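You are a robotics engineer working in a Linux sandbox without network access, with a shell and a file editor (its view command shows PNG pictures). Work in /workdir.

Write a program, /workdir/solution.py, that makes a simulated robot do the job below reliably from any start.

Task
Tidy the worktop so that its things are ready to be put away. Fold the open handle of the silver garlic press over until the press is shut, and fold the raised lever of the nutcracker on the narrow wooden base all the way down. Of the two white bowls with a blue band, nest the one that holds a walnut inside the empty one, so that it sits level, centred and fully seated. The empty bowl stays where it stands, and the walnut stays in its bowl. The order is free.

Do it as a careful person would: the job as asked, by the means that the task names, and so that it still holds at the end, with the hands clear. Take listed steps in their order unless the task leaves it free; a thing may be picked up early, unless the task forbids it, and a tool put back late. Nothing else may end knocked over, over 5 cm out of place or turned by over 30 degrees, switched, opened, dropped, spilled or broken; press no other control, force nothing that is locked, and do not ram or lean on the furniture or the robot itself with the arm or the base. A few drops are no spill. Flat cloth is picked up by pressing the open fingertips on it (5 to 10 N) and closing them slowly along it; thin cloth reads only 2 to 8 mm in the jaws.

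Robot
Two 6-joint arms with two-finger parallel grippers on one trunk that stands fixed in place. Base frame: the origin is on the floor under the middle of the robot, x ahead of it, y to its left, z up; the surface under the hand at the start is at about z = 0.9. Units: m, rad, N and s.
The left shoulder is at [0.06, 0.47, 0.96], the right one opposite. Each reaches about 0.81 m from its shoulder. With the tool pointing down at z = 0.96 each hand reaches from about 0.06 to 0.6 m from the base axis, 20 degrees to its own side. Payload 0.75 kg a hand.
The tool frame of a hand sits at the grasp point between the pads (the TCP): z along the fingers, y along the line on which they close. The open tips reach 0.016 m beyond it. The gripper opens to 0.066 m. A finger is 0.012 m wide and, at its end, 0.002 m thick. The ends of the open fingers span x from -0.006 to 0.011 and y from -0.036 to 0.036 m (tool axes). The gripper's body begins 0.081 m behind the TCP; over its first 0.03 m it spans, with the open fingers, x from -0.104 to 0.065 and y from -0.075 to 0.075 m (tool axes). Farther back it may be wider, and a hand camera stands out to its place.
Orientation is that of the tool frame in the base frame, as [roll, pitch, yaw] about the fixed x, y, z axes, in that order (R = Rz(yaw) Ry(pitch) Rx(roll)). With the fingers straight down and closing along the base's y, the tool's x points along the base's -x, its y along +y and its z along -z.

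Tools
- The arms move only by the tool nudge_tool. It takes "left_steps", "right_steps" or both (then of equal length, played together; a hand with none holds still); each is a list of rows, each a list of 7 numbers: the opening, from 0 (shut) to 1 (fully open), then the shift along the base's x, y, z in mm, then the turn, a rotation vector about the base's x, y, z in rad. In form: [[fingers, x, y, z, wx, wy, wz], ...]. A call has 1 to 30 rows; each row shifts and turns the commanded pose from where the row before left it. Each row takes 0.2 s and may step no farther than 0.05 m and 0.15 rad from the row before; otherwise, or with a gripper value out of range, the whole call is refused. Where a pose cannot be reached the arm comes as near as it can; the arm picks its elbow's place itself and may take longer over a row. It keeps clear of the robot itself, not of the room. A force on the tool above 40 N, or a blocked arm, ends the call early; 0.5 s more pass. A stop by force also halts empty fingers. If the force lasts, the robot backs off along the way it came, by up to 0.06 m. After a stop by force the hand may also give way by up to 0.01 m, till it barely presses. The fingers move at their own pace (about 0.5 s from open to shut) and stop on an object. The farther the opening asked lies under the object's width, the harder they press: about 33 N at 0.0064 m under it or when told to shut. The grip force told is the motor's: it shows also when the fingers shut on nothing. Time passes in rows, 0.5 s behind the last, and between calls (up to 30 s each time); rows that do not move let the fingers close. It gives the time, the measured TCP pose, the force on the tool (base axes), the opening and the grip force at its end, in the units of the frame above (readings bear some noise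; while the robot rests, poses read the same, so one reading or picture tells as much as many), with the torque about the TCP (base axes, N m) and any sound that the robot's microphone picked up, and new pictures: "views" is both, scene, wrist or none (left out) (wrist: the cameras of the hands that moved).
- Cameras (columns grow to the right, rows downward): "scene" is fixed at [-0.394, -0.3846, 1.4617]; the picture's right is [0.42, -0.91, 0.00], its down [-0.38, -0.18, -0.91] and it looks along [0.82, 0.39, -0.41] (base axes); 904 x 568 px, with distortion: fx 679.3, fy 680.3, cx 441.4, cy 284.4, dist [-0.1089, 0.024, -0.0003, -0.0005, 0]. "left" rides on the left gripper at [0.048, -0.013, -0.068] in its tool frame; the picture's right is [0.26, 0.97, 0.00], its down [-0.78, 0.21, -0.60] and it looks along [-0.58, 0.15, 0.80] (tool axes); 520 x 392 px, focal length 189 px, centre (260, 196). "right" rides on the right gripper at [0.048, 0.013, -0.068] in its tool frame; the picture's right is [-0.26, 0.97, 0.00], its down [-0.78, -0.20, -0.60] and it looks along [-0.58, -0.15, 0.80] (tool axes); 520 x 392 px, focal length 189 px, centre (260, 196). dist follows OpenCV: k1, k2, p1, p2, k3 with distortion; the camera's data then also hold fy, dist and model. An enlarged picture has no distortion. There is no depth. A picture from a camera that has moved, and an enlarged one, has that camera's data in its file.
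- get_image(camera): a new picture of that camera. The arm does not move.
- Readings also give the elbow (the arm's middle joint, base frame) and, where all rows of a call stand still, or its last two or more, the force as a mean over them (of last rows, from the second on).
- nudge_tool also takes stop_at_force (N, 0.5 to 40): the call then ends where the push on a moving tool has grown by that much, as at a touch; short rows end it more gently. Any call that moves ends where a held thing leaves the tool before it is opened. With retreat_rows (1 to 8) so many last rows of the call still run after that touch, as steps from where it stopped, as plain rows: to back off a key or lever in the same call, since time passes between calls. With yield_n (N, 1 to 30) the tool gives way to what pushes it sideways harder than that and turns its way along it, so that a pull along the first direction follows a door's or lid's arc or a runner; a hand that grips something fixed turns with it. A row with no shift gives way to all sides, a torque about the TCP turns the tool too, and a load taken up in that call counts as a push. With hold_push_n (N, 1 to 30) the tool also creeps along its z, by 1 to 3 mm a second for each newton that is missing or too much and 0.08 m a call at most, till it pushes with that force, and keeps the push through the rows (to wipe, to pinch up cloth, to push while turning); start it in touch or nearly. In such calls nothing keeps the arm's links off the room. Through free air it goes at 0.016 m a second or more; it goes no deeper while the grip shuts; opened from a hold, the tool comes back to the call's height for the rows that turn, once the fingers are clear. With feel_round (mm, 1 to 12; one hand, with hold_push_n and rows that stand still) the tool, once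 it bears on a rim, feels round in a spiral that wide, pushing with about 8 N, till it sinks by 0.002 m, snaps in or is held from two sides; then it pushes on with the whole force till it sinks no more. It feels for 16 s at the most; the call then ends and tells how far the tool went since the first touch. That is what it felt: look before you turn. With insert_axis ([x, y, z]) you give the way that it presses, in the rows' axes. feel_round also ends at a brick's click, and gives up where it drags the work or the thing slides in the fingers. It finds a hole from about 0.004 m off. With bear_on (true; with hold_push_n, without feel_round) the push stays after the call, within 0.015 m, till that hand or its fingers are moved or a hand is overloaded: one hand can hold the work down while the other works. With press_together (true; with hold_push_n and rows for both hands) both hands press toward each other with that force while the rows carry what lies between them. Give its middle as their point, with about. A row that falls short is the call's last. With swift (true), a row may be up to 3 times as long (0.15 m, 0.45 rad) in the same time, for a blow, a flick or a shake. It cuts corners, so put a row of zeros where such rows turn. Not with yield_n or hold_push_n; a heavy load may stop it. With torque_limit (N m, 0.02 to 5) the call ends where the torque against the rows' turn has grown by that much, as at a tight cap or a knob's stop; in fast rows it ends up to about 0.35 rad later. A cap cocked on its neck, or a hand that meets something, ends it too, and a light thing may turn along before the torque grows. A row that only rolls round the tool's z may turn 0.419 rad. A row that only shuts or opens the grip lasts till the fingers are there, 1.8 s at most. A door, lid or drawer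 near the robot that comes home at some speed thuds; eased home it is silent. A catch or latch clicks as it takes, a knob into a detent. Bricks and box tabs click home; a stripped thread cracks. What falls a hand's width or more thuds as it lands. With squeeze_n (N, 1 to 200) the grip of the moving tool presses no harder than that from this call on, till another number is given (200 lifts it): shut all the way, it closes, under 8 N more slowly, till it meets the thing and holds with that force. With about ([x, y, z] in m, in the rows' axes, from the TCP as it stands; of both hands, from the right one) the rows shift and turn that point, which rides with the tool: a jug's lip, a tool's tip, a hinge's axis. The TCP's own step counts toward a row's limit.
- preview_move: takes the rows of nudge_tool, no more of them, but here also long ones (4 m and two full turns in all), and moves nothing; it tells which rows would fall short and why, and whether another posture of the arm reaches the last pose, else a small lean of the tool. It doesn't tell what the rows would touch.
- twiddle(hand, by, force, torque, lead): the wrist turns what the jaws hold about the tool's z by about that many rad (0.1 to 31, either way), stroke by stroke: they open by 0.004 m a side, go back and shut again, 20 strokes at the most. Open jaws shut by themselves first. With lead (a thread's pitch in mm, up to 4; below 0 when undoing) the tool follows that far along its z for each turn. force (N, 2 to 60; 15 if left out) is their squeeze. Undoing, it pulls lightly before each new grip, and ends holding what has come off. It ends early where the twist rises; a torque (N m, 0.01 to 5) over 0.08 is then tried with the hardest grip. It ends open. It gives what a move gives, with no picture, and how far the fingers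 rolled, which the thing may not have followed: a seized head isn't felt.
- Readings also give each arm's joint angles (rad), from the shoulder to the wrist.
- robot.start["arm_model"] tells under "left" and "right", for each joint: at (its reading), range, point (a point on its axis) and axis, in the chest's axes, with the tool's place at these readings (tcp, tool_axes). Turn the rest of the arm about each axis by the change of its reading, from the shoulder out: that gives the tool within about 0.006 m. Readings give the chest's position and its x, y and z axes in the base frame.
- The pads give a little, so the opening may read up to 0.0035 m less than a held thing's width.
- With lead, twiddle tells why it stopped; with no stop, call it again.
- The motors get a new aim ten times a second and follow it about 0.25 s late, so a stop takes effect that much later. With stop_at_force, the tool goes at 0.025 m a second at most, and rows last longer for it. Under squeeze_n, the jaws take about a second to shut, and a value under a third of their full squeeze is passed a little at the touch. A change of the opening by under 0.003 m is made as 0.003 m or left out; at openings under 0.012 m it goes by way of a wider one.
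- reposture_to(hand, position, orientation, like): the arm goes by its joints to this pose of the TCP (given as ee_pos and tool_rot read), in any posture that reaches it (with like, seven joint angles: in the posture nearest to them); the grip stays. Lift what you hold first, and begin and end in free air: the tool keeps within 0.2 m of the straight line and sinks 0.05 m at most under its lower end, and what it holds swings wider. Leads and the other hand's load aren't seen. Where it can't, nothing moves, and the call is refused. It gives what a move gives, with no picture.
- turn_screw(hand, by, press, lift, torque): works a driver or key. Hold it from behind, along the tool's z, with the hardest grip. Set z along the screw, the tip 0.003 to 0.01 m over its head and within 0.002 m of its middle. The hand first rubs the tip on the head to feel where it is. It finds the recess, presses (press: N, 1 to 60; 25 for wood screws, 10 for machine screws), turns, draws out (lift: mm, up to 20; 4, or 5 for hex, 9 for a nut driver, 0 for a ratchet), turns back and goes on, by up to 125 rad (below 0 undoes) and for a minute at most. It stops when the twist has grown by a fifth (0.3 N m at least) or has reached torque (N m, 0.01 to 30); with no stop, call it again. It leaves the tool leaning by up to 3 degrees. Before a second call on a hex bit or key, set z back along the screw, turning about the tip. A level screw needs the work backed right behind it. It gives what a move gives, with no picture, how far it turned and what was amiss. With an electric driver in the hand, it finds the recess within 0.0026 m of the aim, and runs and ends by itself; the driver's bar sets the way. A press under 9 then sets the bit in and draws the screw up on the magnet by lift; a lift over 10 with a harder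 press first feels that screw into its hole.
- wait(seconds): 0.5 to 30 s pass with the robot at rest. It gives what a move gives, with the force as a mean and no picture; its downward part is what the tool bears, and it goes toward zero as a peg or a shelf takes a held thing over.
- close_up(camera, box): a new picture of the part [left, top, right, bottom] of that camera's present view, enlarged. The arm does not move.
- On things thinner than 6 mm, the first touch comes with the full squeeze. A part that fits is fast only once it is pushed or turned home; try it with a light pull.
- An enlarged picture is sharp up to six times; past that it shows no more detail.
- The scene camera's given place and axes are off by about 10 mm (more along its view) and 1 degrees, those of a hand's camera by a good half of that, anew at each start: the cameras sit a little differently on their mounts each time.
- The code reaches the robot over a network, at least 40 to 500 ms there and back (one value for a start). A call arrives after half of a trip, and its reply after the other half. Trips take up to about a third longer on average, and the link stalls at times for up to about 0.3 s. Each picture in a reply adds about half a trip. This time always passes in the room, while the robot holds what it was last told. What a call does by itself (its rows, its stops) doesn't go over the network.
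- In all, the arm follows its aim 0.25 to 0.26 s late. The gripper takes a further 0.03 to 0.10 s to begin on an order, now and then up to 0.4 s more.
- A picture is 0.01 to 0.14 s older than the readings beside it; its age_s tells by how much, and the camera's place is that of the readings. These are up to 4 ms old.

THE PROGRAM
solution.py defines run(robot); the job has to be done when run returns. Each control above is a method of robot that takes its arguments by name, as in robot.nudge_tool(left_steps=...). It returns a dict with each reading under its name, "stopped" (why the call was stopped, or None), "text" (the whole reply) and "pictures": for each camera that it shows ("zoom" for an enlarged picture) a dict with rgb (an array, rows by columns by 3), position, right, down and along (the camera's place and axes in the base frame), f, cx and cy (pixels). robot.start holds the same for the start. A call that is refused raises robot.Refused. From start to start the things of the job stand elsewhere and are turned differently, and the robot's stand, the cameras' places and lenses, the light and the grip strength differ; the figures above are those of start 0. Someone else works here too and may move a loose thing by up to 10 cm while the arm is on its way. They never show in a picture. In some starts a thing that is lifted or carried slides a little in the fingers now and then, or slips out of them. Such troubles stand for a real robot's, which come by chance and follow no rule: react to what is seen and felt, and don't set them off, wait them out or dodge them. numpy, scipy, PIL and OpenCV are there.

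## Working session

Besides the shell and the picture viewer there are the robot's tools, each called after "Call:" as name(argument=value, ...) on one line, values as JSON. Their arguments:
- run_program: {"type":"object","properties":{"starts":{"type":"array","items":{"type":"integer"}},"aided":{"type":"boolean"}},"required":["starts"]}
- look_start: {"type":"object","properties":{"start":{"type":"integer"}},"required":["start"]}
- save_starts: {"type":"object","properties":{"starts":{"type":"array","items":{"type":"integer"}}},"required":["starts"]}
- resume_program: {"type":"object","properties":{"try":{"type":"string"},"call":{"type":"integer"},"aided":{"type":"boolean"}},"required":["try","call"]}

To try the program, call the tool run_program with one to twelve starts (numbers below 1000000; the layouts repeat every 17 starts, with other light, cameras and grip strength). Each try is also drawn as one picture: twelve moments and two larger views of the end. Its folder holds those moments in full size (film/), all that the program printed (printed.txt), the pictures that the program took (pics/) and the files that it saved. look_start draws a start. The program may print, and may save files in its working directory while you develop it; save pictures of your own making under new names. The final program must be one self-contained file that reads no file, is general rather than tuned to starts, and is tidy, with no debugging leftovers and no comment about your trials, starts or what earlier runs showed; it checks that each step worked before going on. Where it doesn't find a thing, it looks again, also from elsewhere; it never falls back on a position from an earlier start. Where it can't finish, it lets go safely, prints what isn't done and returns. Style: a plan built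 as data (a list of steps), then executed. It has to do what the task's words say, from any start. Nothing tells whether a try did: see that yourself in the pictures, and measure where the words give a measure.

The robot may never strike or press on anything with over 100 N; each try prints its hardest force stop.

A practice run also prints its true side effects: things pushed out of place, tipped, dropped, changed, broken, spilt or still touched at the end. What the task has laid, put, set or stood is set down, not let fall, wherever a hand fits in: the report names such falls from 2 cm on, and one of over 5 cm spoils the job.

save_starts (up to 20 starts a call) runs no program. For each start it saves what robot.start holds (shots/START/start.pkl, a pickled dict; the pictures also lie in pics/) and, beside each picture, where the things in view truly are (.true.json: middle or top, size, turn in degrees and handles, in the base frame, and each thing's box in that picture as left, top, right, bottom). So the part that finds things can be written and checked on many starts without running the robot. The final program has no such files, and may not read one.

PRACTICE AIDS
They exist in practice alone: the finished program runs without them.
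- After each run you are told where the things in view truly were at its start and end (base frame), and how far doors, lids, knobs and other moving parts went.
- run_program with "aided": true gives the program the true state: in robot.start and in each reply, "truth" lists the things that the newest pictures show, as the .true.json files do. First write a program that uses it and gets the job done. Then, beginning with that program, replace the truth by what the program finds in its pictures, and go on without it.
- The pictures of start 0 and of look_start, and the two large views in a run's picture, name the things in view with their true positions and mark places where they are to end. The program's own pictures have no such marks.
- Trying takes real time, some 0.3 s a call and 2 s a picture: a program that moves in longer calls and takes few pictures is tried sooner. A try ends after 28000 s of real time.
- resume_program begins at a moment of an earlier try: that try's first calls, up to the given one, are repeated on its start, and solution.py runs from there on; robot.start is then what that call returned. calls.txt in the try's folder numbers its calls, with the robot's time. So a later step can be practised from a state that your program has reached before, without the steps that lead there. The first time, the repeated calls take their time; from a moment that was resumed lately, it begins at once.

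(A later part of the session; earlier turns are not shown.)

```bash
cd /workdir && cat dev/p4_job.py
```

```text
from p3_move import *  # build: drop


# ---------------------------------------------------------------- the worktop as the robot knows it

class Worktop:
    """The arms, the things of the job, and the ways of looking at them."""

    # Poses near the robot from which each hand surveys the worktop: x, y to its own side, z,
    # then the turn toward the middle and the forward tilt in degrees.
    SURVEY = [(0.32, 0.36, 1.15, 25, 15), (0.33, 0.24, 1.11, 65, 5), (0.37, 0.2, 1.15, 45, 35),
              (0.39, 0.12, 1.16, 0, 35), (0.35, 0.18, 1.13, -20, 5)]
    VARIANTS = np.array([(0, 0, 0, 0, 0), (0.02, -0.05, 0.04, -15, 5), (-0.02, 0.04, 0.02, 15, -5),
                         (0, -0.08, 0.07, 0, 0)])
    AREA = (0.15, -0.6), (0.85, 0.6)

    def __init__(self, robot):
        self.robot = robot
        self.arms = [Arm(robot, "left"), Arm(robot, "right")]
        self.grain = GrainMap(self.arms)
        self.nutcracker, self.press = Nutcracker(), Press()
        self.full, self.empty = Bowl("bowl with the walnut", [0, BowlWall.NEST_RISE]), Bowl("empty bowl", [0])
        self.things = [self.nutcracker, self.press, self.full, self.empty]
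        self.fence, self.spots = np.zeros((0, 4)), np.zeros((0, 3))
        self.surveys, self.seatings, self.all_found = 0, 0, False

    # room to move

    def balls(self, *left_out):
        return np.vstack([np.zeros((0, 4))] + [thing.balls() for thing in self.things
                                               if thing.state is not None and thing not in left_out])

    def obstacles(self):
        return np.vstack([self.balls(), self.fence])

    def fence_in(self):
        """Mark off the field that the job's things span.

        Other things stand behind it and, from the nutcracker's hinge on, beside it: a fence keeps the hands off.
        """
        centres, radius = self.balls()[:, :2], 0.12
        low, high = centres.min(0), centres.max(0)
        (_, right), (back, left) = low - 0.045 - radius, high + 0.045 + radius
        sides = lattice(np.linspace(self.nutcracker.state[0] + 0.02, back, 4), [right, left], [TOP + 0.125], [radius])
        self.fence = np.vstack([sides, lattice([back + 0.03], np.linspace(right, left, 10), [TOP + 0.1], [radius])])
        self.spots = lattice(*(np.arange(a + 0.065, b - 0.065, 0.04) for a, b in zip(low, high)),
                             [TOP + BowlWall.HEIGHT])

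    def free_spots(self, *near):
        """Places in the field where the bowl with the walnut can stand, the nearest to these points first."""
        balls = self.balls(self.full)
        room = np.linalg.norm(self.spots[:, None, :2] - balls[:, :2], axis=-1) - balls[:, 3]
        spots = self.spots[np.all(room > BowlWall.RADIUS + 0.02, 1)]
        return spots[np.argsort(sum(np.sum((spots - point) ** 2, 1) for point in near))]

    def other(self, arm):
        return self.arms[1 - self.arms.index(arm)]

    def go(self, arm, target):
        """Take an empty hand to a pose, round the things and the other arm."""
        if arm.opening < 1:
            arm.grip(FULL_OPENING)
        other = self.other(arm)
        travel(arm, target, np.vstack([self.obstacles(), arm_balls(other, other.pose)]))

    def is_parked(self, arm):
        return np.linalg.norm(arm.pose[:3, 3] - arm.home[:3, 3]) < 0.06

    def park(self, arm):
        if not self.is_parked(arm):
            self.go(arm, arm.home)

    # looking

    def picture(self, arm):
        return self.robot.get_image(camera=arm.side)["pictures"][arm.side]

    def view(self, arm):
        """A new view from an empty hand, which also sharpens that arm's calibration."""
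        picture = self.picture(arm)
        self.grain.add(arm, picture)
        self.grain.solve()
        return arm.view(picture)

    def tour(self, arm, stations):
        """Take pictures from these survey poses and calibrate the arm by them."""
        side = np.sign(arm.shoulder[1])
        self.park(self.other(arm))
        self.park(arm)
        shots = [(self.picture(arm), arm.joints)]
        for x, y, z, inward, tilt in stations:
            axes = turn(-side * np.radians(inward) * UP) @ turn([0, -np.radians(tilt), 0]) @ np.diag([-1, 1, -1])
            self.go(arm, pose([x, side * y, z], axes))
            shots.append((self.picture(arm), arm.joints))
        if arm.placed_mount is arm.stated_mount:
            place_hand_camera(arm, [picture for picture, _ in shots])
        if sum(self.grain.add(arm, *shot) for shot in shots) < 4:
            raise Setback(f"the {arm.side} camera shows too little of the worktop")
        self.grain.solve()
        return [(arm, *shot) for shot in shots]

    def survey(self):
        """Look the worktop over with both hands, from other poses each time, for the things not known."""
        if self.surveys == len(self.VARIANTS):
            raise Impasse("the worktop has been searched from all sides")
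        stations = self.SURVEY + self.VARIANTS[self.surveys]
        self.surveys += 1
        shots = [shot for arm in self.arms for shot in self.tour(arm, stations)]
        views = [arm.view(picture, joints) for arm, picture, joints in shots]
        for thing in (self.nutcracker, self.press):
            if not self.knows(thing):
                angles = np.linspace(thing.RAISED, thing.DOWN, 1 if self.surveys == 1 else 6)
                thing.state = next(iter(recognise(thing, views, *self.AREA, thing.YAWS, angles)), None)
        if not self.knows(self.full, self.empty):
            self.tell_bowls(recognise(self.full, views, *self.AREA, *self.full.likely()), views)
        if self.knows(self.nutcracker) and not self.all_found:
            self.fence_in()
            self.all_found = self.knows(*self.things)

    def tell_bowls(self, bowls, views):
        """Of the bowls found, one holds the walnut; one that stands raised is in the other."""
        for state in bowls:
            if Bowl.is_raised(state):
                self.full.state, self.empty.state = state, self.empty.guess(*state[:2], 0, 0)
                return
        self.full.state = next((state for state in bowls if holds_walnut(views, state)), None)
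        if self.knows(self.full):
            self.empty.state = next((state for state in bowls if self.may_be(self.empty, state)), None)

    def knows(self, *things):
        return all(thing.state is not None for thing in things)

    def require(self, *things):
        if not self.knows(*things):
            self.survey()
        for thing in things:
            if thing.state is None:
                raise Setback(f"the {thing.name} is not to be seen")

    def may_be(self, thing, state):
        """False for a state at which one bowl would be mistaken for the other."""
        twin = {self.full: self.empty, self.empty: self.full}.get(thing)
        if twin is None or twin.state is None or np.linalg.norm(state[:2] - twin.state[:2]) > 0.06:
            return True
        return Bowl.is_raised(state if thing is self.full else twin.state)

    def sighting(self, thing, view):
        """The state at which a view shows a thing near where it was, or None."""
        found = recognise(thing, [view], thing.state[:2] - 0.13, thing.state[:2] + 0.13, *thing.likely())
        return next((state for state in found if self.may_be(thing, state)), None)

    def look(self, thing, sights):
        """Find a thing anew from about one of these directions, and from elsewhere if it is not made out."""
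        arm = min(self.arms, key=lambda arm: np.linalg.norm(thing.state[:2] - arm.shoulder[:2]))
        self.park(self.other(arm))
        poses, merits = viewpoints(arm, thing.balls()[:, :3], self.obstacles(), sights, self.balls(thing, self.empty))
        for _ in range(min(3, len(poses))):
            if thing.view is not None:
                merits -= np.linalg.norm((poses @ arm.mount())[:, :3, 3] - thing.view.origin, axis=1) < 0.05
            self.go(arm, poses[merits.argmax()])
            thing.view = self.view(arm)
            DUMP.append(("look", thing.name, thing.view, thing.state, TRUTH[0]))  # build: drop
            state = self.sighting(thing, thing.view)
            if state is not None:
                thing.state = state
                return
        self.park(arm)
        thing.state = None
        raise Setback(f"the {thing.name} is not where it was")

    def confirm(self, thing, view, least):
        """Make sure that a thing is still where it was: so much of its outline has to show there."""
        DUMP.append(("confirm", thing.name, view, thing.state, least, TRUTH[0]))  # build: drop
        state, share = refine(thing, [view], thing.state, thing.SPREAD / 4)
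        moved = np.linalg.norm(thing.balls(state) - thing.balls(), axis=1).mean()
        log("confirm", thing.name, f"share {share:.2f} moved {moved * 1000:.1f}")  # build: drop
        if share < least or moved > 0.008:
            thing.state = next(state for state in (self.sighting(thing, view), thing.state) if state is not None)
            raise Setback(f"the {thing.name} no longer shows where it was")


# ---------------------------------------------------------------- folding a handle

def plan_fold(top, thing):
    """The arm and the tool poses that lead the handle round its hinge, lying loose between the fingers.

    The fingers come at a slant from the side, so that one is before the handle and one behind it.
    The first pose stands off from the handle, and so does the last.
    """
    angles = np.linspace(thing.state[3], thing.DOWN + thing.LET_GO, int((thing.state[3] - thing.DOWN) / 0.08) + 3)
    shares = np.linspace(0, 1, len(angles))
    handles = np.array([thing.frames([*thing.state[:3], angle])[1] for angle in angles])
    first, last, side, radius, sense = (values[:, None] for values in grid(
        np.radians(np.arange(0, 171, 10)), np.radians(np.arange(40, 141, 10)), np.radians([-50, -40, 40, 50]),
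        thing.FORK_RADII, [1, -1]))
    slants = first + (last - first) * shares - angles
    along = -np.stack(np.broadcast_arrays(np.cos(side) * np.cos(slants), np.sin(side),
                                          np.cos(side) * np.sin(slants)), -1)
    depths = np.interp(angles - thing.DOWN, [0.1, 0.35], [-0.003, 0.008])[:, None]
    ways = handles @ tool_pose(radius[..., None] * [1, 0, 0] + depths * along, along,
                               sense[..., None] * np.cross([1, 0, 0], along))
    ways = np.concatenate([ways[:, :1] @ pose([0, 0, -0.07]), ways, ways[:, -1:] @ pose([0, 0, -0.06])], 1)
    penalty = (0.15 * np.abs(slants[:, -1] - slants[:, 0]) + 0.5 * np.abs(slants[:, -1] - 1.5)
               + 10 * (np.abs(slants).max(1) > 2) - 0.5 * np.abs(side[:, 0])
               + 0.2 * (radius == thing.FORK_RADII) @ np.arange(len(thing.FORK_RADII)))
    steps = np.linspace(0, len(angles) - 1, 7).astype(int)

    def gaps(arm, some):
        own = [clearance(arm, some[:, k + 1], thing.balls([*thing.state[:3], angles[k]]), HAND_BODY) for k in steps]
        return [np.min(own, 0)] + [clearance(arm, some[:, [0, *steps + 1, -1]], balls, hand_boxes(0.03), 0).min(1)
                                   for balls in (top.balls(thing), top.fence)]

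    plan = best_way(top.arms, ways, penalty, gaps)
    if plan is None:
        raise Impasse(f"neither arm can swing the handle of the {thing.name}")
    return plan[0], ways[plan[1]]


def is_folded(top, thing):
    top.require(thing)
    across = heading(thing.state[2] + np.pi / 2)
    top.look(thing, [across - 0.8 * UP, -across - 0.8 * UP])
    log("angle", thing.name, np.degrees(thing.state[3]))  # build: drop
    return thing.state[3] < thing.DOWN + np.radians(4.5)


def fold(top, thing):
    arm, way = plan_fold(top, thing)
    log(arm.side, way[1][:3, 2], way[-2][:3, 2], INFO)  # build: drop
    top.park(top.other(arm))
    top.go(arm, way[0])
    arm.settle(way[0], 0.004)
    top.confirm(thing, top.view(arm), 0.35)
    arm.grip(thing.FORK_WIDTH + 0.02 * ramp(thing.state[3] - thing.DOWN, 0.1, 0.3))
    try:
        arm.track([way[1] @ pose([0, 0, -distance]) for distance in (0.05, 0.03, 0.015, 0)])
        arm.settle(way[1], 0.002)
        top.confirm(thing, arm.view(top.picture(arm)), 0.2)
        arm.grip(thing.FORK_WIDTH)
        arm.track(way[2:-1])
        thing.state[3] = thing.DOWN
    finally:
        arm.track([arm.pose @ pose([0, 0, -distance]) for distance in (0.01, 0.025, 0.06)])


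# ---------------------------------------------------------------- nesting the bowls

SEATED = BowlWall.NEST_RISE + 0.0025        # the highest rise that counts as fully seated
MOST_SEATINGS = 9                           # each one may shift the empty bowl a little


def rim_grasps(depth):
    """Tool poses, in a bowl's axes, that pinch its rim this deep, and how awkward each is.

    The fingers slant along the rim, with the camera on the low side.
    """
    azimuth, slant = grid(np.radians(np.arange(0, 360, 10)),
                          np.radians([-60, -50, -40, -30, -15, 15, 30, 40, 50, 60]))
    outward = heading(azimuth)
    normal = outward * np.cos(BowlWall.LEAN) - UP * np.sin(BowlWall.LEAN)
    down = -UP * np.cos(BowlWall.LEAN) - outward * np.sin(BowlWall.LEAN)
    along = down * np.cos(slant)[:, None] + np.cross(UP, outward) * np.sin(slant)[:, None]
    pinch = 0.068 * outward + down * (depth - 0.003 * np.abs(np.sin(slant)))[:, None]
    return tool_pose(pinch - 0.008 * along, along, -np.sign(slant)[:, None] * normal), 0.6 * slant ** 2


def carry_places(start, end, balls):
    """Places of the rim's middle on a low way from start to end, lifted only over what is in between."""
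    places = np.linspace(start, end, int(np.linalg.norm((end - start)[:2]) / 0.025) + 2)
    places[:, 2] = TOP + BowlWall.HEIGHT + 0.02
    wall = BowlWall().balls()
    for place in places:
        while np.any(np.linalg.norm((place + wall[:, :3])[:, None] - balls[:, :3], axis=-1)
                     - wall[:, 3:] - balls[:, 3] < 0.016):
            place[2] += 0.005
    apart = np.linalg.norm(places[:, None, :2] - places[:, :2], axis=-1)
    places[:, 2] = (places[:, 2] - 0.8 * apart).max(1)
    return places


def plan_carry(top, start, goal, arms, grasps, awkward):
    """The best of these arms and grasps, and the bowl's poses on the way to above the goal; or None."""
    places = carry_places(start, goal, top.balls(top.full))
    choice, swing = grid(np.arange(len(grasps)), np.radians(np.arange(-90, 91, 15)))
    shares = np.concatenate([[0, 0], np.linspace(0, 1, len(places)), [1, 1]])
    bowls = pose(np.vstack([start + 0.06 * UP, start, places, goal, goal + 0.05 * UP]),
                 turn(np.outer(swing, shares)[..., None] * UP))
    penalty = awkward[choice] + 0.02 * np.abs(swing) / (np.linalg.norm(goal - start) / 2 + 0.01)
    kinds = [(top.balls(top.full, top.empty), hand_boxes(0.035)), (top.balls(top.full), HAND_BODY),
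             (top.fence, hand_boxes(0.035))]
    plan = best_way(arms, bowls @ grasps[choice, None], penalty,
                    lambda arm, some: [clearance(arm, some, *kind).min(1) for kind in kinds])
    if plan: INFO.append(np.r_[choice[plan[1]], np.degrees(swing[plan[1]])])  # build: drop
    return plan and (plan[0], grasps[choice[plan[1]]], bowls[plan[1], 2:-2])


def plan_pick(top, start, goal):
    """A carry with any grasp. Over the other bowl's rim the grasp is a shallow one."""
    return plan_carry(top, start, goal, top.arms, *rim_grasps(0.004 if Bowl.is_raised(start) else 0.007))


def plan_relay(top, start, goal):
    """A carry to a free spot from which the other hand can go on to the goal."""
    for spot in top.free_spots(start, goal)[:12]:
        plan = plan_pick(top, spot, goal) and plan_pick(top, start, spot)
        if plan:
            return plan
    raise Impasse("neither arm can bring the bowl with the walnut to the empty one")


def see_stack(top, view):
    """The rise of the one bowl in the other, and its tilt. Both bowls' states are set by it."""
    full, empty = top.full.state, top.empty.state
    start = np.array([*full[:2], empty[2], np.clip(full[2] - empty[2], 0.019, 0.028), *full[3:]])
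    state, share = refine(Stack(), [view], start)
    log("stack", state[:3], f"rise {state[3] * 1000:.1f} share {share:.2f}", np.degrees(state[4:]))  # build: drop
    if share < 0.65:
        raise Setback("the one bowl does not show centred in the other")
    top.empty.state = np.append(state[:3], [0, 0])
    top.full.state = np.append(state[:3] + state[3] * UP, state[4:])
    return state[3], np.linalg.norm(state[4:])


class Carry:
    """One hand carries the bowl with the walnut by its rim, while the other watches it go into the empty one."""

    LOOSE = 0.028       # the opening round the rim

    def __init__(self, top, arm, grasp, way):
        self.top, self.arm, self.grasp, self.way = top, arm, grasp, way
        self.watcher = top.other(arm)
        self.origin = top.full.frames(top.full.state)[0]
        self.seat = top.empty.state[:3] + BowlWall.NEST_RISE * UP
        self.borne = True

    @property
    def holding(self):
        return self.arm.opening == 0 and self.arm.width > 0.002

    @property
    def bowl(self):
        return self.arm.pose @ np.linalg.inv(self.grasp)

    # the watching hand

    def post_watcher(self):
        """Put the other hand where it sees the empty bowl well and is out of the way."""
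        top, seated = self.top, pose(self.seat, self.way[-1][:3, :3]) @ self.grasp
        swept = arm_balls(self.arm, np.array([self.arm.pose, *self.way[::-2] @ self.grasp, seated]))
        points = np.vstack([circle(BowlWall.RADIUS, rise, 12) + self.seat for rise in (-0.035, 0, 0.07)])
        screens = np.vstack([arm_balls(self.arm, seated), top.balls(top.full, top.empty)])
        poses, merits = viewpoints(self.watcher, points, np.vstack([top.obstacles(), swept]), ALL_ROUND, screens)
        if not len(poses):
            raise Impasse("there is no place from which to watch the empty bowl")
        top.go(self.watcher, poses[merits.argmax()])
        self.see_empty_bowl(top.view(self.watcher), height_spread=0.003)

    def watcher_view(self):
        view = self.watcher.view(self.top.picture(self.watcher), hidden=hand_solids(self.arm))
        DUMP.append(("watch", self.top.full.name, view, self.top.full.at(self.bowl), self.top.empty.state.copy(), TRUTH[0]))  # build: drop
        return view

    def see_empty_bowl(self, view, height_spread=1e-6):
        """Place the empty bowl by what shows of it past the other."""
        top = self.top
        wall = carry(top.full.frames(top.full.state)[0], BowlWall.HULL)
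        if np.linalg.norm((top.full.state - top.empty.state)[:2]) < BowlWall.RADIUS:
            wall = wall[wall[:, 2] > top.empty.state[2]]
        view = View(view.picture, view.camera, [*view.hidden, wall])
        state, share = refine(top.empty, [view], top.empty.state, [0.005, 0.005, height_spread, 0.001, 0.001])
        log("   empty", state[:3], f"{share:.2f} rel", (top.full.state - state)[:3] * 1000, np.degrees(top.full.state[3:]))  # build: drop
        if share < 0.5:
            top.empty.state = top.sighting(top.empty, view)
            raise Setback("the empty bowl no longer shows where it was")
        top.empty.state, self.seat = np.append(state[:3], [0, 0]), state[:3] + BowlWall.NEST_RISE * UP

    def see_held_bowl(self, view):
        """Correct the grasp by where the bowl hangs. False if it is not made out."""
        full, expected = self.top.full, self.bowl
        state, share = refine(full, [view], full.at(expected))
        if share < 0.75:
            state, share = max((state, share), refine(full, [view], full.at(expected), 2 * full.SPREAD, FAR_REACHES),
                               key=lambda fit: fit[1])
        log("watch", (state - full.at(expected))[:3] * 1000, f"{share:.2f} w {self.arm.width}")  # build: drop
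        if share > 0.6:
            full.state = state
            tilt = np.cross(expected[:3, 2], full.frames(state)[0][:3, 2])
            self.grasp = np.linalg.inv(pose(state[:3], turn(tilt) @ expected[:3, :3])) @ self.arm.pose
        return share > 0.6

    def watch(self):
        view, apart = self.watcher_view(), np.linalg.norm((self.bowl[:3, 3] - self.seat)[:2])
        seen = apart < 0.13 and self.see_held_bowl(view)
        self.see_empty_bowl(view)
        if apart < 0.02 and not seen:
            raise Setback("the bowl does not show where the hand should hold it")

    # the carrying hand

    def approach(self):
        above = shifted(self.origin @ self.grasp, 0.06 * UP)
        self.top.park(self.watcher)
        self.top.go(self.arm, above)
        self.arm.settle(above, 0.004)

    def pick(self):
        top, arm, target = self.top, self.arm, self.origin @ self.grasp
        top.confirm(top.full, top.view(arm), 0.45)
        arm.grip(self.LOOSE)
        arm.track([shifted(target, height * UP) for height in (0.04, 0.025)])
        top.confirm(top.full, arm.view(top.picture(arm)), 0.35)
        arm.track([shifted(target, height * UP) for height in (0.01, 0)])
        self.lift(self.origin)

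    def lift(self, bowl):
        """Pinch the rim of the bowl, which stands between the fingers at this pose, and raise it a little."""
        self.arm.settle(bowl @ self.grasp, 0.002)
        self.arm.grip(0)
        log("width", self.arm.width)  # build: drop
        if not 0.002 < self.arm.width < 0.012:
            raise Setback("the fingers did not close on the bowl's rim")
        for height in (0.009, 0.02):
            self.move(shifted(bowl, height * UP))

    def move(self, bowl):
        self.borne = False
        self.arm.track([bowl @ self.grasp])
        if not self.holding:
            raise Setback("the bowl has slipped out of the fingers")
        self.top.full.state = self.top.full.at(self.bowl)

    def set_down(self, height):
        """Sink in small steps until the bowl is borne, as it should be with its rim at this height, and open."""
        stalls = 0
        for _ in range(14):
            before = self.bowl[2, 3]
            self.arm.nudge(-0.004 * UP)
            stalls = stalls + 1 if before - self.bowl[2, 3] < 0.0012 else 0
            if self.bowl[2, 3] < height - 0.003 or (stalls >= 2 and self.bowl[2, 3] < height + 0.014):
                break
        self.top.full.state, self.borne = self.top.full.at(self.bowl), True
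        self.arm.nudge(0.003 * min(stalls, 3) * UP)
        self.arm.grip(self.LOOSE)

    def bring_to_seat(self):
        for bowl in self.way:
            self.move(bowl)
            self.watch()

    def lower_into_seat(self):
        """Set the bowl into the other. While it rides high, turn it to where the rises so far put its fit."""
        top, axes = self.top, self.way[-1][:3, :3]
        twists = np.radians(np.arange(-30, 30.1, 0.5))
        ease = self.arm.ease(pose(self.seat, turn(np.outer(twists, UP)) @ axes) @ self.grasp)
        strain = 2 * np.abs(twists) - ease + 100 * (ease < 0)
        misfit = np.zeros(len(twists))
        self.hover(axes, (0.06, 0.045, 0.032, 0.022))
        grasp = self.grasp
        while True:
            self.set_down(self.seat[2])
            top.seatings += 1
            rise, _ = see_stack(top, self.watcher_view())
            if rise < SEATED or top.seatings >= MOST_SEATINGS:
                return
            twist = step_between(pose(axes=axes), self.bowl)[1][2]
            misfit = 0.6 * misfit + ((Stack.rise_at(twists - twist) - rise) / 0.001) ** 2
            log("twist", np.degrees([twist, twists[np.argmin(misfit + strain)]]))  # build: drop
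            self.grasp = grasp
            self.lift(pose(top.empty.state[:3] + max(rise, 0.023) * UP, turn(twist * UP) @ axes))
            self.hover(turn(twists[np.argmin(misfit + strain)] * UP) @ axes, (0.038, 0.03, 0.022))

    def hover(self, axes, heights):
        for height in heights:
            self.move(pose(self.seat + height * UP, axes))
            self.watch()

    def stand(self, way):
        """Carry the bowl along a way and set it down on the worktop at its end."""
        spot = pose([*way[-1][:2, 3], TOP + BowlWall.HEIGHT], way[-1][:3, :3])
        for bowl in [*way, shifted(spot, 0.012 * UP)]:
            self.move(bowl)
        self.set_down(spot[2, 3])

    def set_aside(self):
        """Stand the held bowl on a free spot near where it came from, unless it is deep in the other already."""
        top, place = self.top, self.bowl[:3, 3]
        if np.linalg.norm(place - self.seat) < 0.042:
            return self.set_down(self.seat[2])
        top.park(self.watcher)
        self.grasp = pose(axes=turn(step_between(pose(), self.bowl)[1][2] * UP)) @ self.grasp
        for spot in top.free_spots(self.origin[:3, 3])[:30]:
            plan = plan_carry(top, place, spot, [self.arm], self.grasp[None], np.zeros(1))
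            if plan:
                return self.stand(plan[2])
        self.stand(pose(carry_places(place, self.origin[:3, 3], top.balls(top.full))))

    def let_go(self):
        """Set the bowl down if it still hangs, and draw the open fingers up along its wall."""
        for _ in range(ATTEMPTS):
            if self.holding and not self.borne:
                with suppress(Setback):
                    self.set_aside()
        self.arm.grip(max(self.arm.width, self.LOOSE))
        outward = unit((self.arm.pose - self.bowl)[:3, 3] * [1, 1, 0])
        self.arm.track([shifted(self.arm.pose, height * (UP + 0.2 * outward)) for height in (0.01, 0.025, 0.05)])


def is_nested(top):
    """Whether the one bowl sits level and deep in the other, which also makes it centred."""
    top.require(top.full, top.empty)
    top.look(top.full, ALL_ROUND)
    if not 0.009 < top.full.state[2] - top.empty.state[2] < 0.033:
        return False
    rise, tilt = see_stack(top, top.full.view)
    return rise < SEATED + 0.001 and tilt < np.radians(4)


def nest(top):
    if top.seatings >= MOST_SEATINGS:
        raise Impasse("the one bowl does not sink fully into the other")
    start, goal = top.full.state[:3], top.empty.state[:3] + BowlWall.NEST_RISE * UP
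    direct = plan_pick(top, start, goal)
    job = Carry(top, *(direct or plan_relay(top, start, goal)))
    log(job.arm.side, INFO)  # build: drop
    job.approach()
    if direct:
        job.post_watcher()
    try:
        job.pick()
        if direct:
            job.bring_to_seat()
            job.lower_into_seat()
        else:
            job.stand(job.way)
    finally:
        job.let_go()


def shows_walnut(top):
    top.require(top.full)
    return top.full.view is not None and holds_walnut([top.full.view], top.full.state)


# ---------------------------------------------------------------- the plan

Step = namedtuple("Step", "goal holds act")
ROUNDS, ATTEMPTS = 2, 4


def make_plan(top):
    """The job as a list of steps: what has to hold, how to see whether it does, and how to bring it about."""
    return [
        Step("finding the things", partial(top.knows, *top.things), top.survey),
        Step("folding the nutcracker's lever down",
             partial(is_folded, top, top.nutcracker), partial(fold, top, top.nutcracker)),
        Step("shutting the garlic press", partial(is_folded, top, top.press), partial(fold, top, top.press)),
        Step("nesting the bowls", partial(is_nested, top), partial(nest, top)),
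        Step("seeing the walnut in its bowl", partial(shows_walnut, top), partial(top.look, top.full, [-UP])),
    ]


def carry_out(step, setbacks):
    """Act until the step's goal is seen to hold, or the attempts are used up."""
    for attempt in range(ATTEMPTS + 1):
        try:
            if step.holds():
                return True
            if attempt < ATTEMPTS:
                step.act()
        except setbacks as setback:
            print(f"Setback in {step.goal}: {setback}")
            log("SETBACK", setback)  # build: drop
            if isinstance(setback, Impasse):
                break
    return False


def run(robot):
    top = Worktop(robot)
    setbacks = (Setback, robot.Refused)
    steps = make_plan(top)
    for _ in range(ROUNDS):
        steps = [step for step in steps if not carry_out(step, setbacks)]
    parking = [Step(f"taking the {arm.side} hand away", partial(top.is_parked, arm), partial(top.park, arm))
               for arm in top.arms]
    steps += [step for step in parking if not carry_out(step, setbacks)]
    for step in steps:
        print(f"Not done: {step.goal}")
TRUTH = [None]  # build: drop
```

```bash
cd /workdir && cat dev/p2_see.py dev/p3_move.py
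```

```text
from p1_core import *  # build: drop


# ---------------------------------------------------------------- the things and their shapes

def grid(*values):
    """All combinations of these values, one flat array for each."""
    return [axis.ravel() for axis in np.meshgrid(*values, indexing="ij")]


def lattice(*values):
    return np.column_stack(grid(*values))


def circle(radius, height, count):
    return radius * heading(np.arange(count) * 2 * np.pi / count) + height * UP


class Bar:
    """A part along x, with a rectangular cross-section whose corners are rounded by `rounding`."""

    def __init__(self, material, xs, half_width, zs, rounding):
        self.material, self.xs, self.half_width, self.zs = material, xs, half_width, zs
        angles = (np.arange(16) + 0.5) * np.pi / 8
        y = np.sign(np.cos(angles)) * (half_width - rounding) + rounding * np.cos(angles)
        z = np.mean(zs) + np.sign(np.sin(angles)) * (np.ptp(zs) / 2 - rounding) + rounding * np.sin(angles)
        self.hull = ConvexHull([(x, *section) for x in xs for section in zip(y, z)])

    def edges(self, eye):
        """The outline seen from `eye`: its material, points, their directions, and points just inside."""
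        hull = self.hull
        facing = hull.equations @ np.append(eye, 1) > 0
        face, corner = np.nonzero(facing[:, None] & ~facing[hull.neighbors])
        starts, ends = (hull.points[hull.simplices[face, (corner + k) % 3]] for k in (1, 2))
        counts = np.round(np.linalg.norm(ends - starts, axis=1) / 0.004).astype(int)
        points = np.vstack([np.linspace(a, b, n + 2)[1:-1] for a, b, n in zip(starts, ends, counts)])
        directions = np.repeat(unit(ends - starts), counts, 0)
        return [(self.material, points, directions, 0.98 * points + 0.02 * hull.points.mean(0))]

    def balls(self):
        radius = np.ptp(self.zs) / 2
        across = max(self.half_width - radius, 0)
        centres = lattice(np.linspace(self.xs[0] + radius, self.xs[1] - radius, int(np.ptp(self.xs) / 0.02) + 2),
                          np.linspace(-across, across, int(np.ceil(across / 0.012)) + 1), [np.mean(self.zs)])
        return np.column_stack([centres, np.full(len(centres), radius + 0.002)])


class Thing:
    """Something made of rigid parts. Its state is a few numbers, from which its frames follow.

    `view` is the latest close look at it.
    """

    state = view = None

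    def balls(self, state=None):
        """Balls (centre and radius) that stand for the thing's bulk."""
        frames = self.frames(self.state if state is None else state)
        return np.vstack([np.column_stack([carry(frame, balls[:, :3]), balls[:, 3]])
                          for frame, parts in zip(frames, self.PARTS) for balls in (p.balls() for p in parts)])


class Hinged(Thing):
    """A base on the worktop with a handle on a level hinge.

    The state is the hinge's x and y, the heading of the handle when it lies flat, and the handle's angle.
    """

    SPREAD = np.array([0.01, 0.01, 0.05, 0.1])
    YAWS = np.radians(np.arange(0, 360, 4))

    def frames(self, state):
        base = pose([state[0], state[1], TOP + self.HINGE_HEIGHT], turn(state[2] * UP))
        return base, base @ pose(axes=turn([0, -state[3], 0]))

    def guess(self, x, y, yaw, angle):
        return np.array([x, y, yaw, angle])

    def likely(self):
        """Headings and angles to try for a thing that may have been nudged."""
        return (self.state[2] + np.radians(np.arange(-32, 33, 4)),
                np.linspace(self.DOWN, self.RAISED, int((self.RAISED - self.DOWN) / 0.09) + 1))


class Nutcracker(Hinged):
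    name = "nutcracker"
    HINGE_HEIGHT, RAISED, DOWN = 0.062, np.radians(80), np.radians(-7)
    FORK_RADII, FORK_WIDTH, LET_GO = (0.2, 0.175), 0.029, 0.05
    PARTS = ([Bar("wood", (-0.026, 0.233), 0.0555, (-0.061, -0.04), 0.003)],
             [Bar("dark", (0.02, 0.143), 0.006, (-0.005, 0.005), 0.001),
              Bar("wood", (0.143, 0.234), 0.0115, (-0.0115, 0.0115), 0.0115)])
    MARKS = ([("plain_wood", 0.6, lattice([0.09, 0.13, 0.17, 0.22], [-0.045, 0.045], [-0.042])),
              ("plain_wood", -0.4, lattice([0.03, 0.09, 0.15, 0.21], [-0.08, 0.08], [-0.05])),
              ("plain_wood", -0.2, lattice([-0.05, 0.255], [-0.035, 0.035], [-0.05])),
              ("dark", 0.15, lattice([0.03, 0.05], [-0.012, 0.012], [-0.035]))],
             [("plain_wood", 0.15, lattice([0.16, 0.19, 0.22], [0], [0])),
              ("dark", 0.1, lattice([0.07, 0.1, 0.13], [0], [0]))])


class Press(Hinged):
    name = "garlic press"
    HINGE_HEIGHT, RAISED, DOWN = 0.031, np.radians(150), 0.0
    FORK_RADII, FORK_WIDTH, LET_GO = (0.13, 0.115, 0.145), 0.022, 0.045
    PARTS = ([Bar("pale", (0.038, 0.165), 0.0084, (-0.03, -0.0255), 0.002),
              Bar("pale", (0.004, 0.036), 0.016, (-0.008, -0.003), 0.002)],
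             [Bar("pale", (0, 0.164), 0.0085, (-0.0018, 0.0025), 0.002)])
    MARKS = ([("plain_pale", 0.5, lattice(np.linspace(0.045, 0.155, 8), [0], [-0.023])),
              ("plain", -0.8, lattice(np.linspace(0.045, 0.155, 4), [-0.028, 0.028], [-0.025])),
              ("plain", -0.15, lattice([0.185], [0], [-0.025]))],
             [("plain_pale", 0.5, lattice(np.linspace(0.05, 0.15, 8), [0], [0.002])),
              ("plain_pale", -0.5, lattice([0.05, 0.1, 0.15], [-0.026, 0.026], [0.002]))])


class BowlWall:
    """The wall of a bowl, in axes at the middle of its rim."""

    RADIUS, HEIGHT, LEAN = 0.07, 0.071, np.radians(13)
    NEST_RISE = 0.018                                   # from rim to rim when one is fully seated in the other
    HULL = np.vstack([circle(r, z, 16) for r, z in [(0.072, 0), (0.069, -0.016), (0.064, -0.035), (0.04, -0.071)]])
    RINGS = [(0.0692, -0.006), (0.0676, -0.0156)]       # the band's upper and lower edges: radius, height

    def __init__(self, covered=False):
        self.covered = covered

    def edges(self, eye):
        outward = circle(1, 0, 108)
        tangents = np.cross(UP, outward)
        facing = np.sum(unit(eye - self.RADIUS * outward) * (outward * np.cos(self.LEAN) - UP * np.sin(self.LEAN)), 1)
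        far, near = (facing < -0.05) & (not self.covered), facing > 0.15
        rim = self.RADIUS * outward[far]
        upper, lower = (radius * outward[near] + height * UP for radius, height in self.RINGS)
        return [("pale", rim, tangents[far], 0.98 * rim), ("blue", upper, tangents[near], lower),
                ("blue", lower, tangents[near], upper)]

    def balls(self):
        return np.vstack([np.column_stack([circle(r, z, n), np.full(n, size)])
                          for r, z, n, size in [(0.066, -0.005, 28, 0.006), (0.045, -0.033, 12, 0.019),
                                                (0.028, -0.061, 8, 0.01)]])


class Bowl(Thing):
    """The state is the middle of the rim and the bowl's tilt about the base's x and y."""

    SPREAD = np.array([0.01, 0.01, 0.005, 0.05, 0.05])
    YAWS = np.zeros(1)
    PARTS = ([BowlWall()],)
    MARKS = ([("plain_pale", 0.6, circle(0.058, -0.003, 12)), ("plain_pale", -0.6, circle(0.086, -0.003, 12)),
              ("blue", 1.5, circle(0.069, -0.01, 16)), ("blue", -1.5, circle(0.045, -0.01, 8))],)

    def __init__(self, name, rises):
        self.name, self.rises = name, rises

    def frames(self, state):
        return (pose(state[:3], turn([state[3], state[4], 0])),)

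    def guess(self, x, y, yaw, rise):
        return np.array([x, y, TOP + BowlWall.HEIGHT + rise, 0, 0])

    def likely(self):
        return self.YAWS, self.rises

    @staticmethod
    def is_raised(state):
        return state[2] > TOP + BowlWall.HEIGHT + BowlWall.NEST_RISE / 2

    def at(self, frame):
        """The state that goes with a frame."""
        return np.append(frame[:3, 3], np.cross(UP, frame[:3, 2])[:2])


class Stack(Thing):
    """One bowl centred in the other. The state is the middle of the lower rim, the upper one's rise and its tilt."""

    SPREAD = np.array([0.01, 0.01, 0.003, 0.01, 0.03, 0.03])
    PARTS = ([BowlWall(covered=True)], [BowlWall()])

    def frames(self, state):
        return pose(state[:3]), pose(state[:3] + state[3] * UP, turn([state[4], state[5], 0]))

    @staticmethod
    def rise_at(twist):
        """The walls are slightly fluted: one bowl rides high in the other when turned by this angle from its fit."""
        return BowlWall.NEST_RISE + 0.011 * np.abs(np.sin(6 * twist))


# ---------------------------------------------------------------- finding things in pictures

NEAR_REACHES = (0.009, 0.006, 0.004, 0.003)
FAR_REACHES = (0.02, 0.014, *NEAR_REACHES)


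def evidence(views, material, points):
    """How much the points look like a material, as a mean over the views that show them."""
    total, weight = np.zeros(points.shape[:-1]), np.full(points.shape[:-1], 0.5)
    for view in views:
        pixels, depth = view.project(points), view.depth(points)
        share = sample(view.open_area, pixels) * (depth > 0.02) / np.maximum(depth, 0.2) ** 2
        total += share * sample(view.materials[material], pixels)
        weight += share
    return total / weight


def search(thing, views, low, high, yaws, settings):
    """Slide the thing's marks over a part of the worktop. Gives the best distinct states with their scores."""
    step, margin = 0.004, 68
    xs, ys = (np.arange(a - margin * step, b + margin * step, step) for a, b in zip(low, high))
    floor = np.stack(np.meshgrid(xs, ys, [0], indexing="ij"), -1)[:, :, 0].astype(np.float32)
    rows, columns = len(xs) - 2 * margin, len(ys) - 2 * margin
    layers, scores = {}, np.zeros((len(settings), len(yaws), rows, columns), np.float32)
    for score, setting in zip(scores, settings):
        for frame, marks in zip(thing.frames(thing.guess(0, 0, 0, setting)), thing.MARKS):
            for material, weight, points in marks:
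                for point in carry(frame, points):
                    key = material, round(point[2] / 0.005)
                    if key not in layers:
                        layers[key] = evidence(views, material, floor + point[2] * UP).astype(np.float32)
                    offsets = np.round(turn(np.outer(yaws, UP)) @ point / step).astype(int) + margin
                    for part, (i, j, _) in zip(score, offsets):
                        part += weight / len(points) * layers[key][i:i + rows, j:j + columns]
    found = []
    for _ in range(4):
        best = setting, yaw, i, j = np.unravel_index(scores.argmax(), scores.shape)
        found.append((scores[best], thing.guess(xs[i + margin], ys[j + margin], yaws[yaw], settings[setting])))
        scores[..., max(i - 15, 0):i + 16, max(j - 15, 0):j + 16] = -1
    return found


def find_edges(view, material, points, directions, inside, reach):
    """Look across each edge point, up to `reach` metres, for the place where the material ends."""
    pixels, normals = edge_normals(view, points, directions, inside)
    offsets = np.arange(-16, 16.1, 0.5)
    lines = pixels[:, None] + offsets[:, None] * normals[:, None]
    sideways = normals[:, None, ::-1] * [1, -1]
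    profiles = np.mean([sample(view.materials[material], lines + k * sideways) for k in (-2, -1, 0, 1, 2)], 0)
    steps = (sum(profiles[:, 4 - k:-4 - k] - profiles[:, 4 + k:len(offsets) - 4 + k] for k in (1, 2, 3, 4))) / 4
    limit = np.clip(reach * view.focal[0] / view.depth(points), 1.5, 13)[:, None]
    best = np.argmax(steps - (offsets[4:-4] / limit) ** 2 * 0.05 - (np.abs(offsets[4:-4]) > limit), 1)
    return pixels + offsets[4:-4][best, None] * normals, normals, steps[np.arange(len(best)), best]


def refine(thing, views, start, spread=None, reaches=NEAR_REACHES):
    """Fit the thing's outline to the views. Gives the state and the share of the outline that is borne out."""
    spread = thing.SPREAD if spread is None else np.asarray(spread)
    state = np.array(start, float)
    for reach in reaches:
        seen, total = [], 0
        for view in views:
            for index, (frame, parts) in enumerate(zip(thing.frames(state), thing.PARTS)):
                eye = (view.origin - frame[:3, 3]) @ frame[:3, :3]
                for material, points, directions, inside in (e for part in parts for e in part.edges(eye)):
                    shown = view.shows(carry(frame, points)) if len(points) else []
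                    if np.any(shown):
                        found, normals, steps = find_edges(
                            view, material, carry(frame, points[shown]), directions[shown] @ frame[:3, :3].T,
                            carry(frame, inside[shown]), reach)
                        clear = steps > 0.1
                        seen.append((view, index, points[shown][clear], found[clear], normals[clear]))
                        total += len(clear)
        if total < 20:
            return state, 0.0

        def misfit(scaled):
            frames = thing.frames(start + scaled * spread)
            return np.concatenate([np.sum((view.project(carry(frames[index], points)) - found) * normals, 1)
                                   for view, index, points, found, normals in seen])

        def weighed(scaled):
            gaps = misfit(scaled)
            return np.append(gaps / np.sqrt(1 + gaps ** 2 / 2), scaled)

        scaled = least_squares(weighed, (state - start) / spread, max_nfev=12, ftol=1e-4).x
        state = start + scaled * spread
    return state, np.sum(np.abs(misfit(scaled)) < 1.5) / total


def recognise(thing, views, low, high, yaws, settings):
    """States at which the views bear out both the thing's marks and its outline, the best first."""
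    found = []
    for score, state in search(thing, views, low, high, yaws, settings):
        if score > 0.35:
            state, share = refine(thing, views, state)
            if share > 0.4: log(f"   {thing.name} score {score:.2f} share {share:.2f}", state)  # build: drop
            if share > 0.5:
                found.append((score + share, state))
    return [state for _, state in sorted(found, key=lambda entry: -entry[0])]


def holds_walnut(views, bowl):
    """Whether a good part of the bowl's bottom looks brown in one of the views."""
    spots = bowl[:3] + np.vstack([circle(radius, -0.045, 8) for radius in (0.006, 0.016, 0.026)])
    shares = []
    for view in views:
        at_rim = spots + (view.origin - spots) * 0.045 / (view.origin[2] - spots[:, 2:])
        seen = view.shows(spots) & (np.linalg.norm(at_rim - bowl[:3], axis=1) < 0.06)
        shares.append(np.mean(seen * sample(view.materials["brown"], view.project(spots))))
    log("   walnut", bowl[:3], max(shares))  # build: drop
    return max(shares) > 0.12
from p2_see import *  # build: drop


# ---------------------------------------------------------------- keeping clear

HAND_BODY = [((-0.104, -0.075, -0.2), (0.065, 0.075, -0.081)), ((0.028, -0.035, -0.1), (0.07, 0.035, -0.06))]
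ALL_ROUND = heading(np.arange(0, 2 * np.pi, 0.2)) - 0.8 * UP        # lines of sight, from any side and aslant


def hand_boxes(width=FULL_OPENING):
    """Boxes, in tool axes, round the hand with its fingers this far open."""
    fingers = [(-0.008, 0.012, 0.008, -0.005, 0.016), (-0.018, 0.018, 0.02, -0.03, -0.005),
               (-0.03, 0.034, 0.04, -0.081, -0.03)]
    return HAND_BODY + [((back, -width / 2 - thick, low), (front, width / 2 + thick, high))
                        for back, front, thick, low, high in fingers]


def arm_balls(arm, poses):
    """Balls that stand for the hand and the forearm at these tool poses."""
    hand = carry(poses, [(0, 0, -0.005), (0, 0, -0.05), (-0.02, 0, -0.115), (-0.02, 0, -0.17)])
    centres = np.concatenate([hand, np.linspace(*arm.forearm(poses), 6, axis=-2)], -2).reshape(-1, 3)
    return np.column_stack([centres, np.resize([0.025, 0.06, 0.1, 0.09] + [0.05] * 6, len(centres))])


def hand_solids(arm):
    """Points, in the base frame, that enclose each part of a hand."""
    boxes = [lattice(*zip(low, high)) for low, high in HAND_BODY]
    return [carry(arm.pose, solid) for solid in finger_solids(arm.width) + boxes]


def clearance(arm, poses, balls, boxes=hand_boxes(), floor=TOP):
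    """For each tool pose, the least gap from the hand's boxes and the forearm to the balls and the floor."""
    low, high = np.array(boxes).transpose(1, 0, 2)
    upward = poses[..., None, 2, :3]
    gaps = poses[..., 2, 3] - floor + np.minimum(low * upward, high * upward).sum(-1).min(-1)
    if len(balls):
        local = (balls[:, :3] - poses[..., None, :3, 3]) @ poses[..., :3, :3]
        for box in zip(low, high):
            gaps = np.minimum(gaps, (np.linalg.norm(local - np.clip(local, *box), axis=-1) - balls[:, 3]).min(-1))
        elbow, wrist = (joint[..., None, :] for joint in arm.forearm(poses))
        share = np.clip(np.sum((balls[:, :3] - elbow) * (wrist - elbow), -1, keepdims=True) / arm.fore ** 2, 0, 1)
        apart = np.linalg.norm(balls[:, :3] - elbow - share * (wrist - elbow), axis=-1)
        gaps = np.minimum(gaps, (apart - balls[:, 3]).min(-1) - 0.06)
    return gaps


def travel(arm, target, balls):
    """Take the empty hand to a target, in an arch over what stands between."""
    start, end = arm.inverse(arm.pose), arm.inverse(target)
    shares = np.linspace(0, 1, 21)[:, None]
    ends = clearance(arm, np.array([arm.pose, target]), balls).min()
    ways = []
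    for lift in (0, 0.1, 0.2, 0.35, 0.5):
        joints = start + (end - start) * (ramp(shares, 0.15, 0.85) if lift else shares)
        joints[:, 1:2] += arm.signs[1] * lift * np.minimum(ramp(shares, 0, 0.3), ramp(shares, 1, 0.7))
        way = arm.forward(joints)
        wanted = np.minimum(ends - 0.004 + 0.4 * np.minimum(shares, 1 - shares)[:, 0], 0.06)
        ways.append((min((clearance(arm, way, balls) - wanted).min(), 0) - 0.01 * lift, way))
    way = max(ways, key=lambda entry: entry[0])[1]
    if clearance(arm, way, balls).min() < min(ends, 0.01) - 0.008:
        raise Setback(f"there is no clear way for the {arm.side} hand")
    arm.follow([*thinned(way[:-1]), target])


def thinned(way):
    """The poses of a way that lie a row's step apart, without its first."""
    kept = [way[0]]
    for target in way[1:]:
        shift, rotation = step_between(kept[-1], target)
        if np.linalg.norm(shift) > 0.02 or np.linalg.norm(rotation) > 0.06:
            kept.append(target)
    return kept[1:]


def blocked(eyes, points, balls):
    """For each eye, the share of the points that lie behind one of the balls."""
    sights = points - eyes[:, None]
    centres = balls[:, :3] - eyes[:, None]
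    along = unit(sights) @ np.swapaxes(centres, 1, 2)
    hit = np.sum(centres ** 2, -1)[:, None] - along ** 2 < balls[:, 3] ** 2
    return np.any(hit & (along > 0) & (along < np.linalg.norm(sights, axis=-1, keepdims=True)), -1).mean(1)


def viewpoints(arm, points, balls, sights, screens):
    """Tool poses that show these points well past the screens, from about one of these directions, with merits."""
    centre = (points.min(0) + points.max(0)) / 2
    swing, dip, roll, aim, distance = grid(
        np.radians(np.arange(-90, 91, 22.5)), np.radians([25, 40, 55, 70]), np.radians([-60, -30, 0, 30, 60]),
        np.radians([5, 15, 25]), [0.2, 0.25, 0.3, 0.37])
    bearing = np.arctan2(*(centre - arm.shoulder)[1::-1]) + swing
    sight = heading(bearing) * np.cos(dip)[:, None] - UP * np.sin(dip)[:, None]
    closing = (turn(sight * roll[:, None]) @ heading(bearing + np.pi / 2)[..., None])[..., 0]
    poses = tool_pose(centre - sight * distance[:, None], sight, closing)
    poses = poses @ pose(axes=turn(np.outer(aim, [0, 1, 0]))) @ pose(-arm.mount()[:3, 3])
    ease = arm.ease(poses)
    keep = np.flatnonzero(ease > 0.1)
    keep = keep[clearance(arm, poses[keep], balls) > 0.05]
    poses = poses[keep]
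    if not len(poses):
        return poses, np.zeros(0)
    shown = arm.own_view().shows(carry(np.linalg.inv(poses), points)).mean(1)
    shown -= blocked((poses @ arm.mount())[:, :3, 3], points, screens)
    effort = np.abs(arm.inverse(poses) - arm.inverse(arm.home)).max(1)
    return poses, (2 * shown + (sight[keep] @ unit(sights).T).max(1) - 2 * distance[keep]
                   + 0.2 * ease[keep] - 0.1 * effort)


def best_way(arms, ways, penalty, gaps):
    """The arm and the index of the way that is best within reach and clear of things, or None.

    `gaps` gives, for an arm and some of the ways, each kind of clearance that matters.
    The last kind is to the fence, which may be grazed where there is no other way.
    """
    best, merit = None, -5
    for arm in arms:
        jumps = np.abs(np.diff(arm.inverse(ways), axis=-2)).max((-1, -2))
        ease = np.minimum(arm.ease(ways).min(-1), 4 * (1 - jumps))
        order = np.argsort(penalty - ease)
        order = order[ease[order] > 0]
        for first in range(0, len(order), 50):
            some = order[first:first + 50]
            if ease[some[0]] - penalty[some[0]] <= merit:
                break
            free = np.array(gaps(arm, ways[some]))
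            tight = 25 * np.maximum(0.025 - free, 0).sum(0) + 100 * np.maximum(0.008 - free[:-1], 0).sum(0)
            barred = (free[:-1].min(0) < 0) | (free[-1] < -0.03)
            merits = ease[some] - penalty[some] - tight - 10 * barred
            if merits.max() > merit:
                best, merit = (arm, some[merits.argmax()]), merits.max()
                INFO[:] = np.r_[ease[best[1]], free[:, merits.argmax()]],  # build: drop
    return best
INFO = []  # build: drop
```

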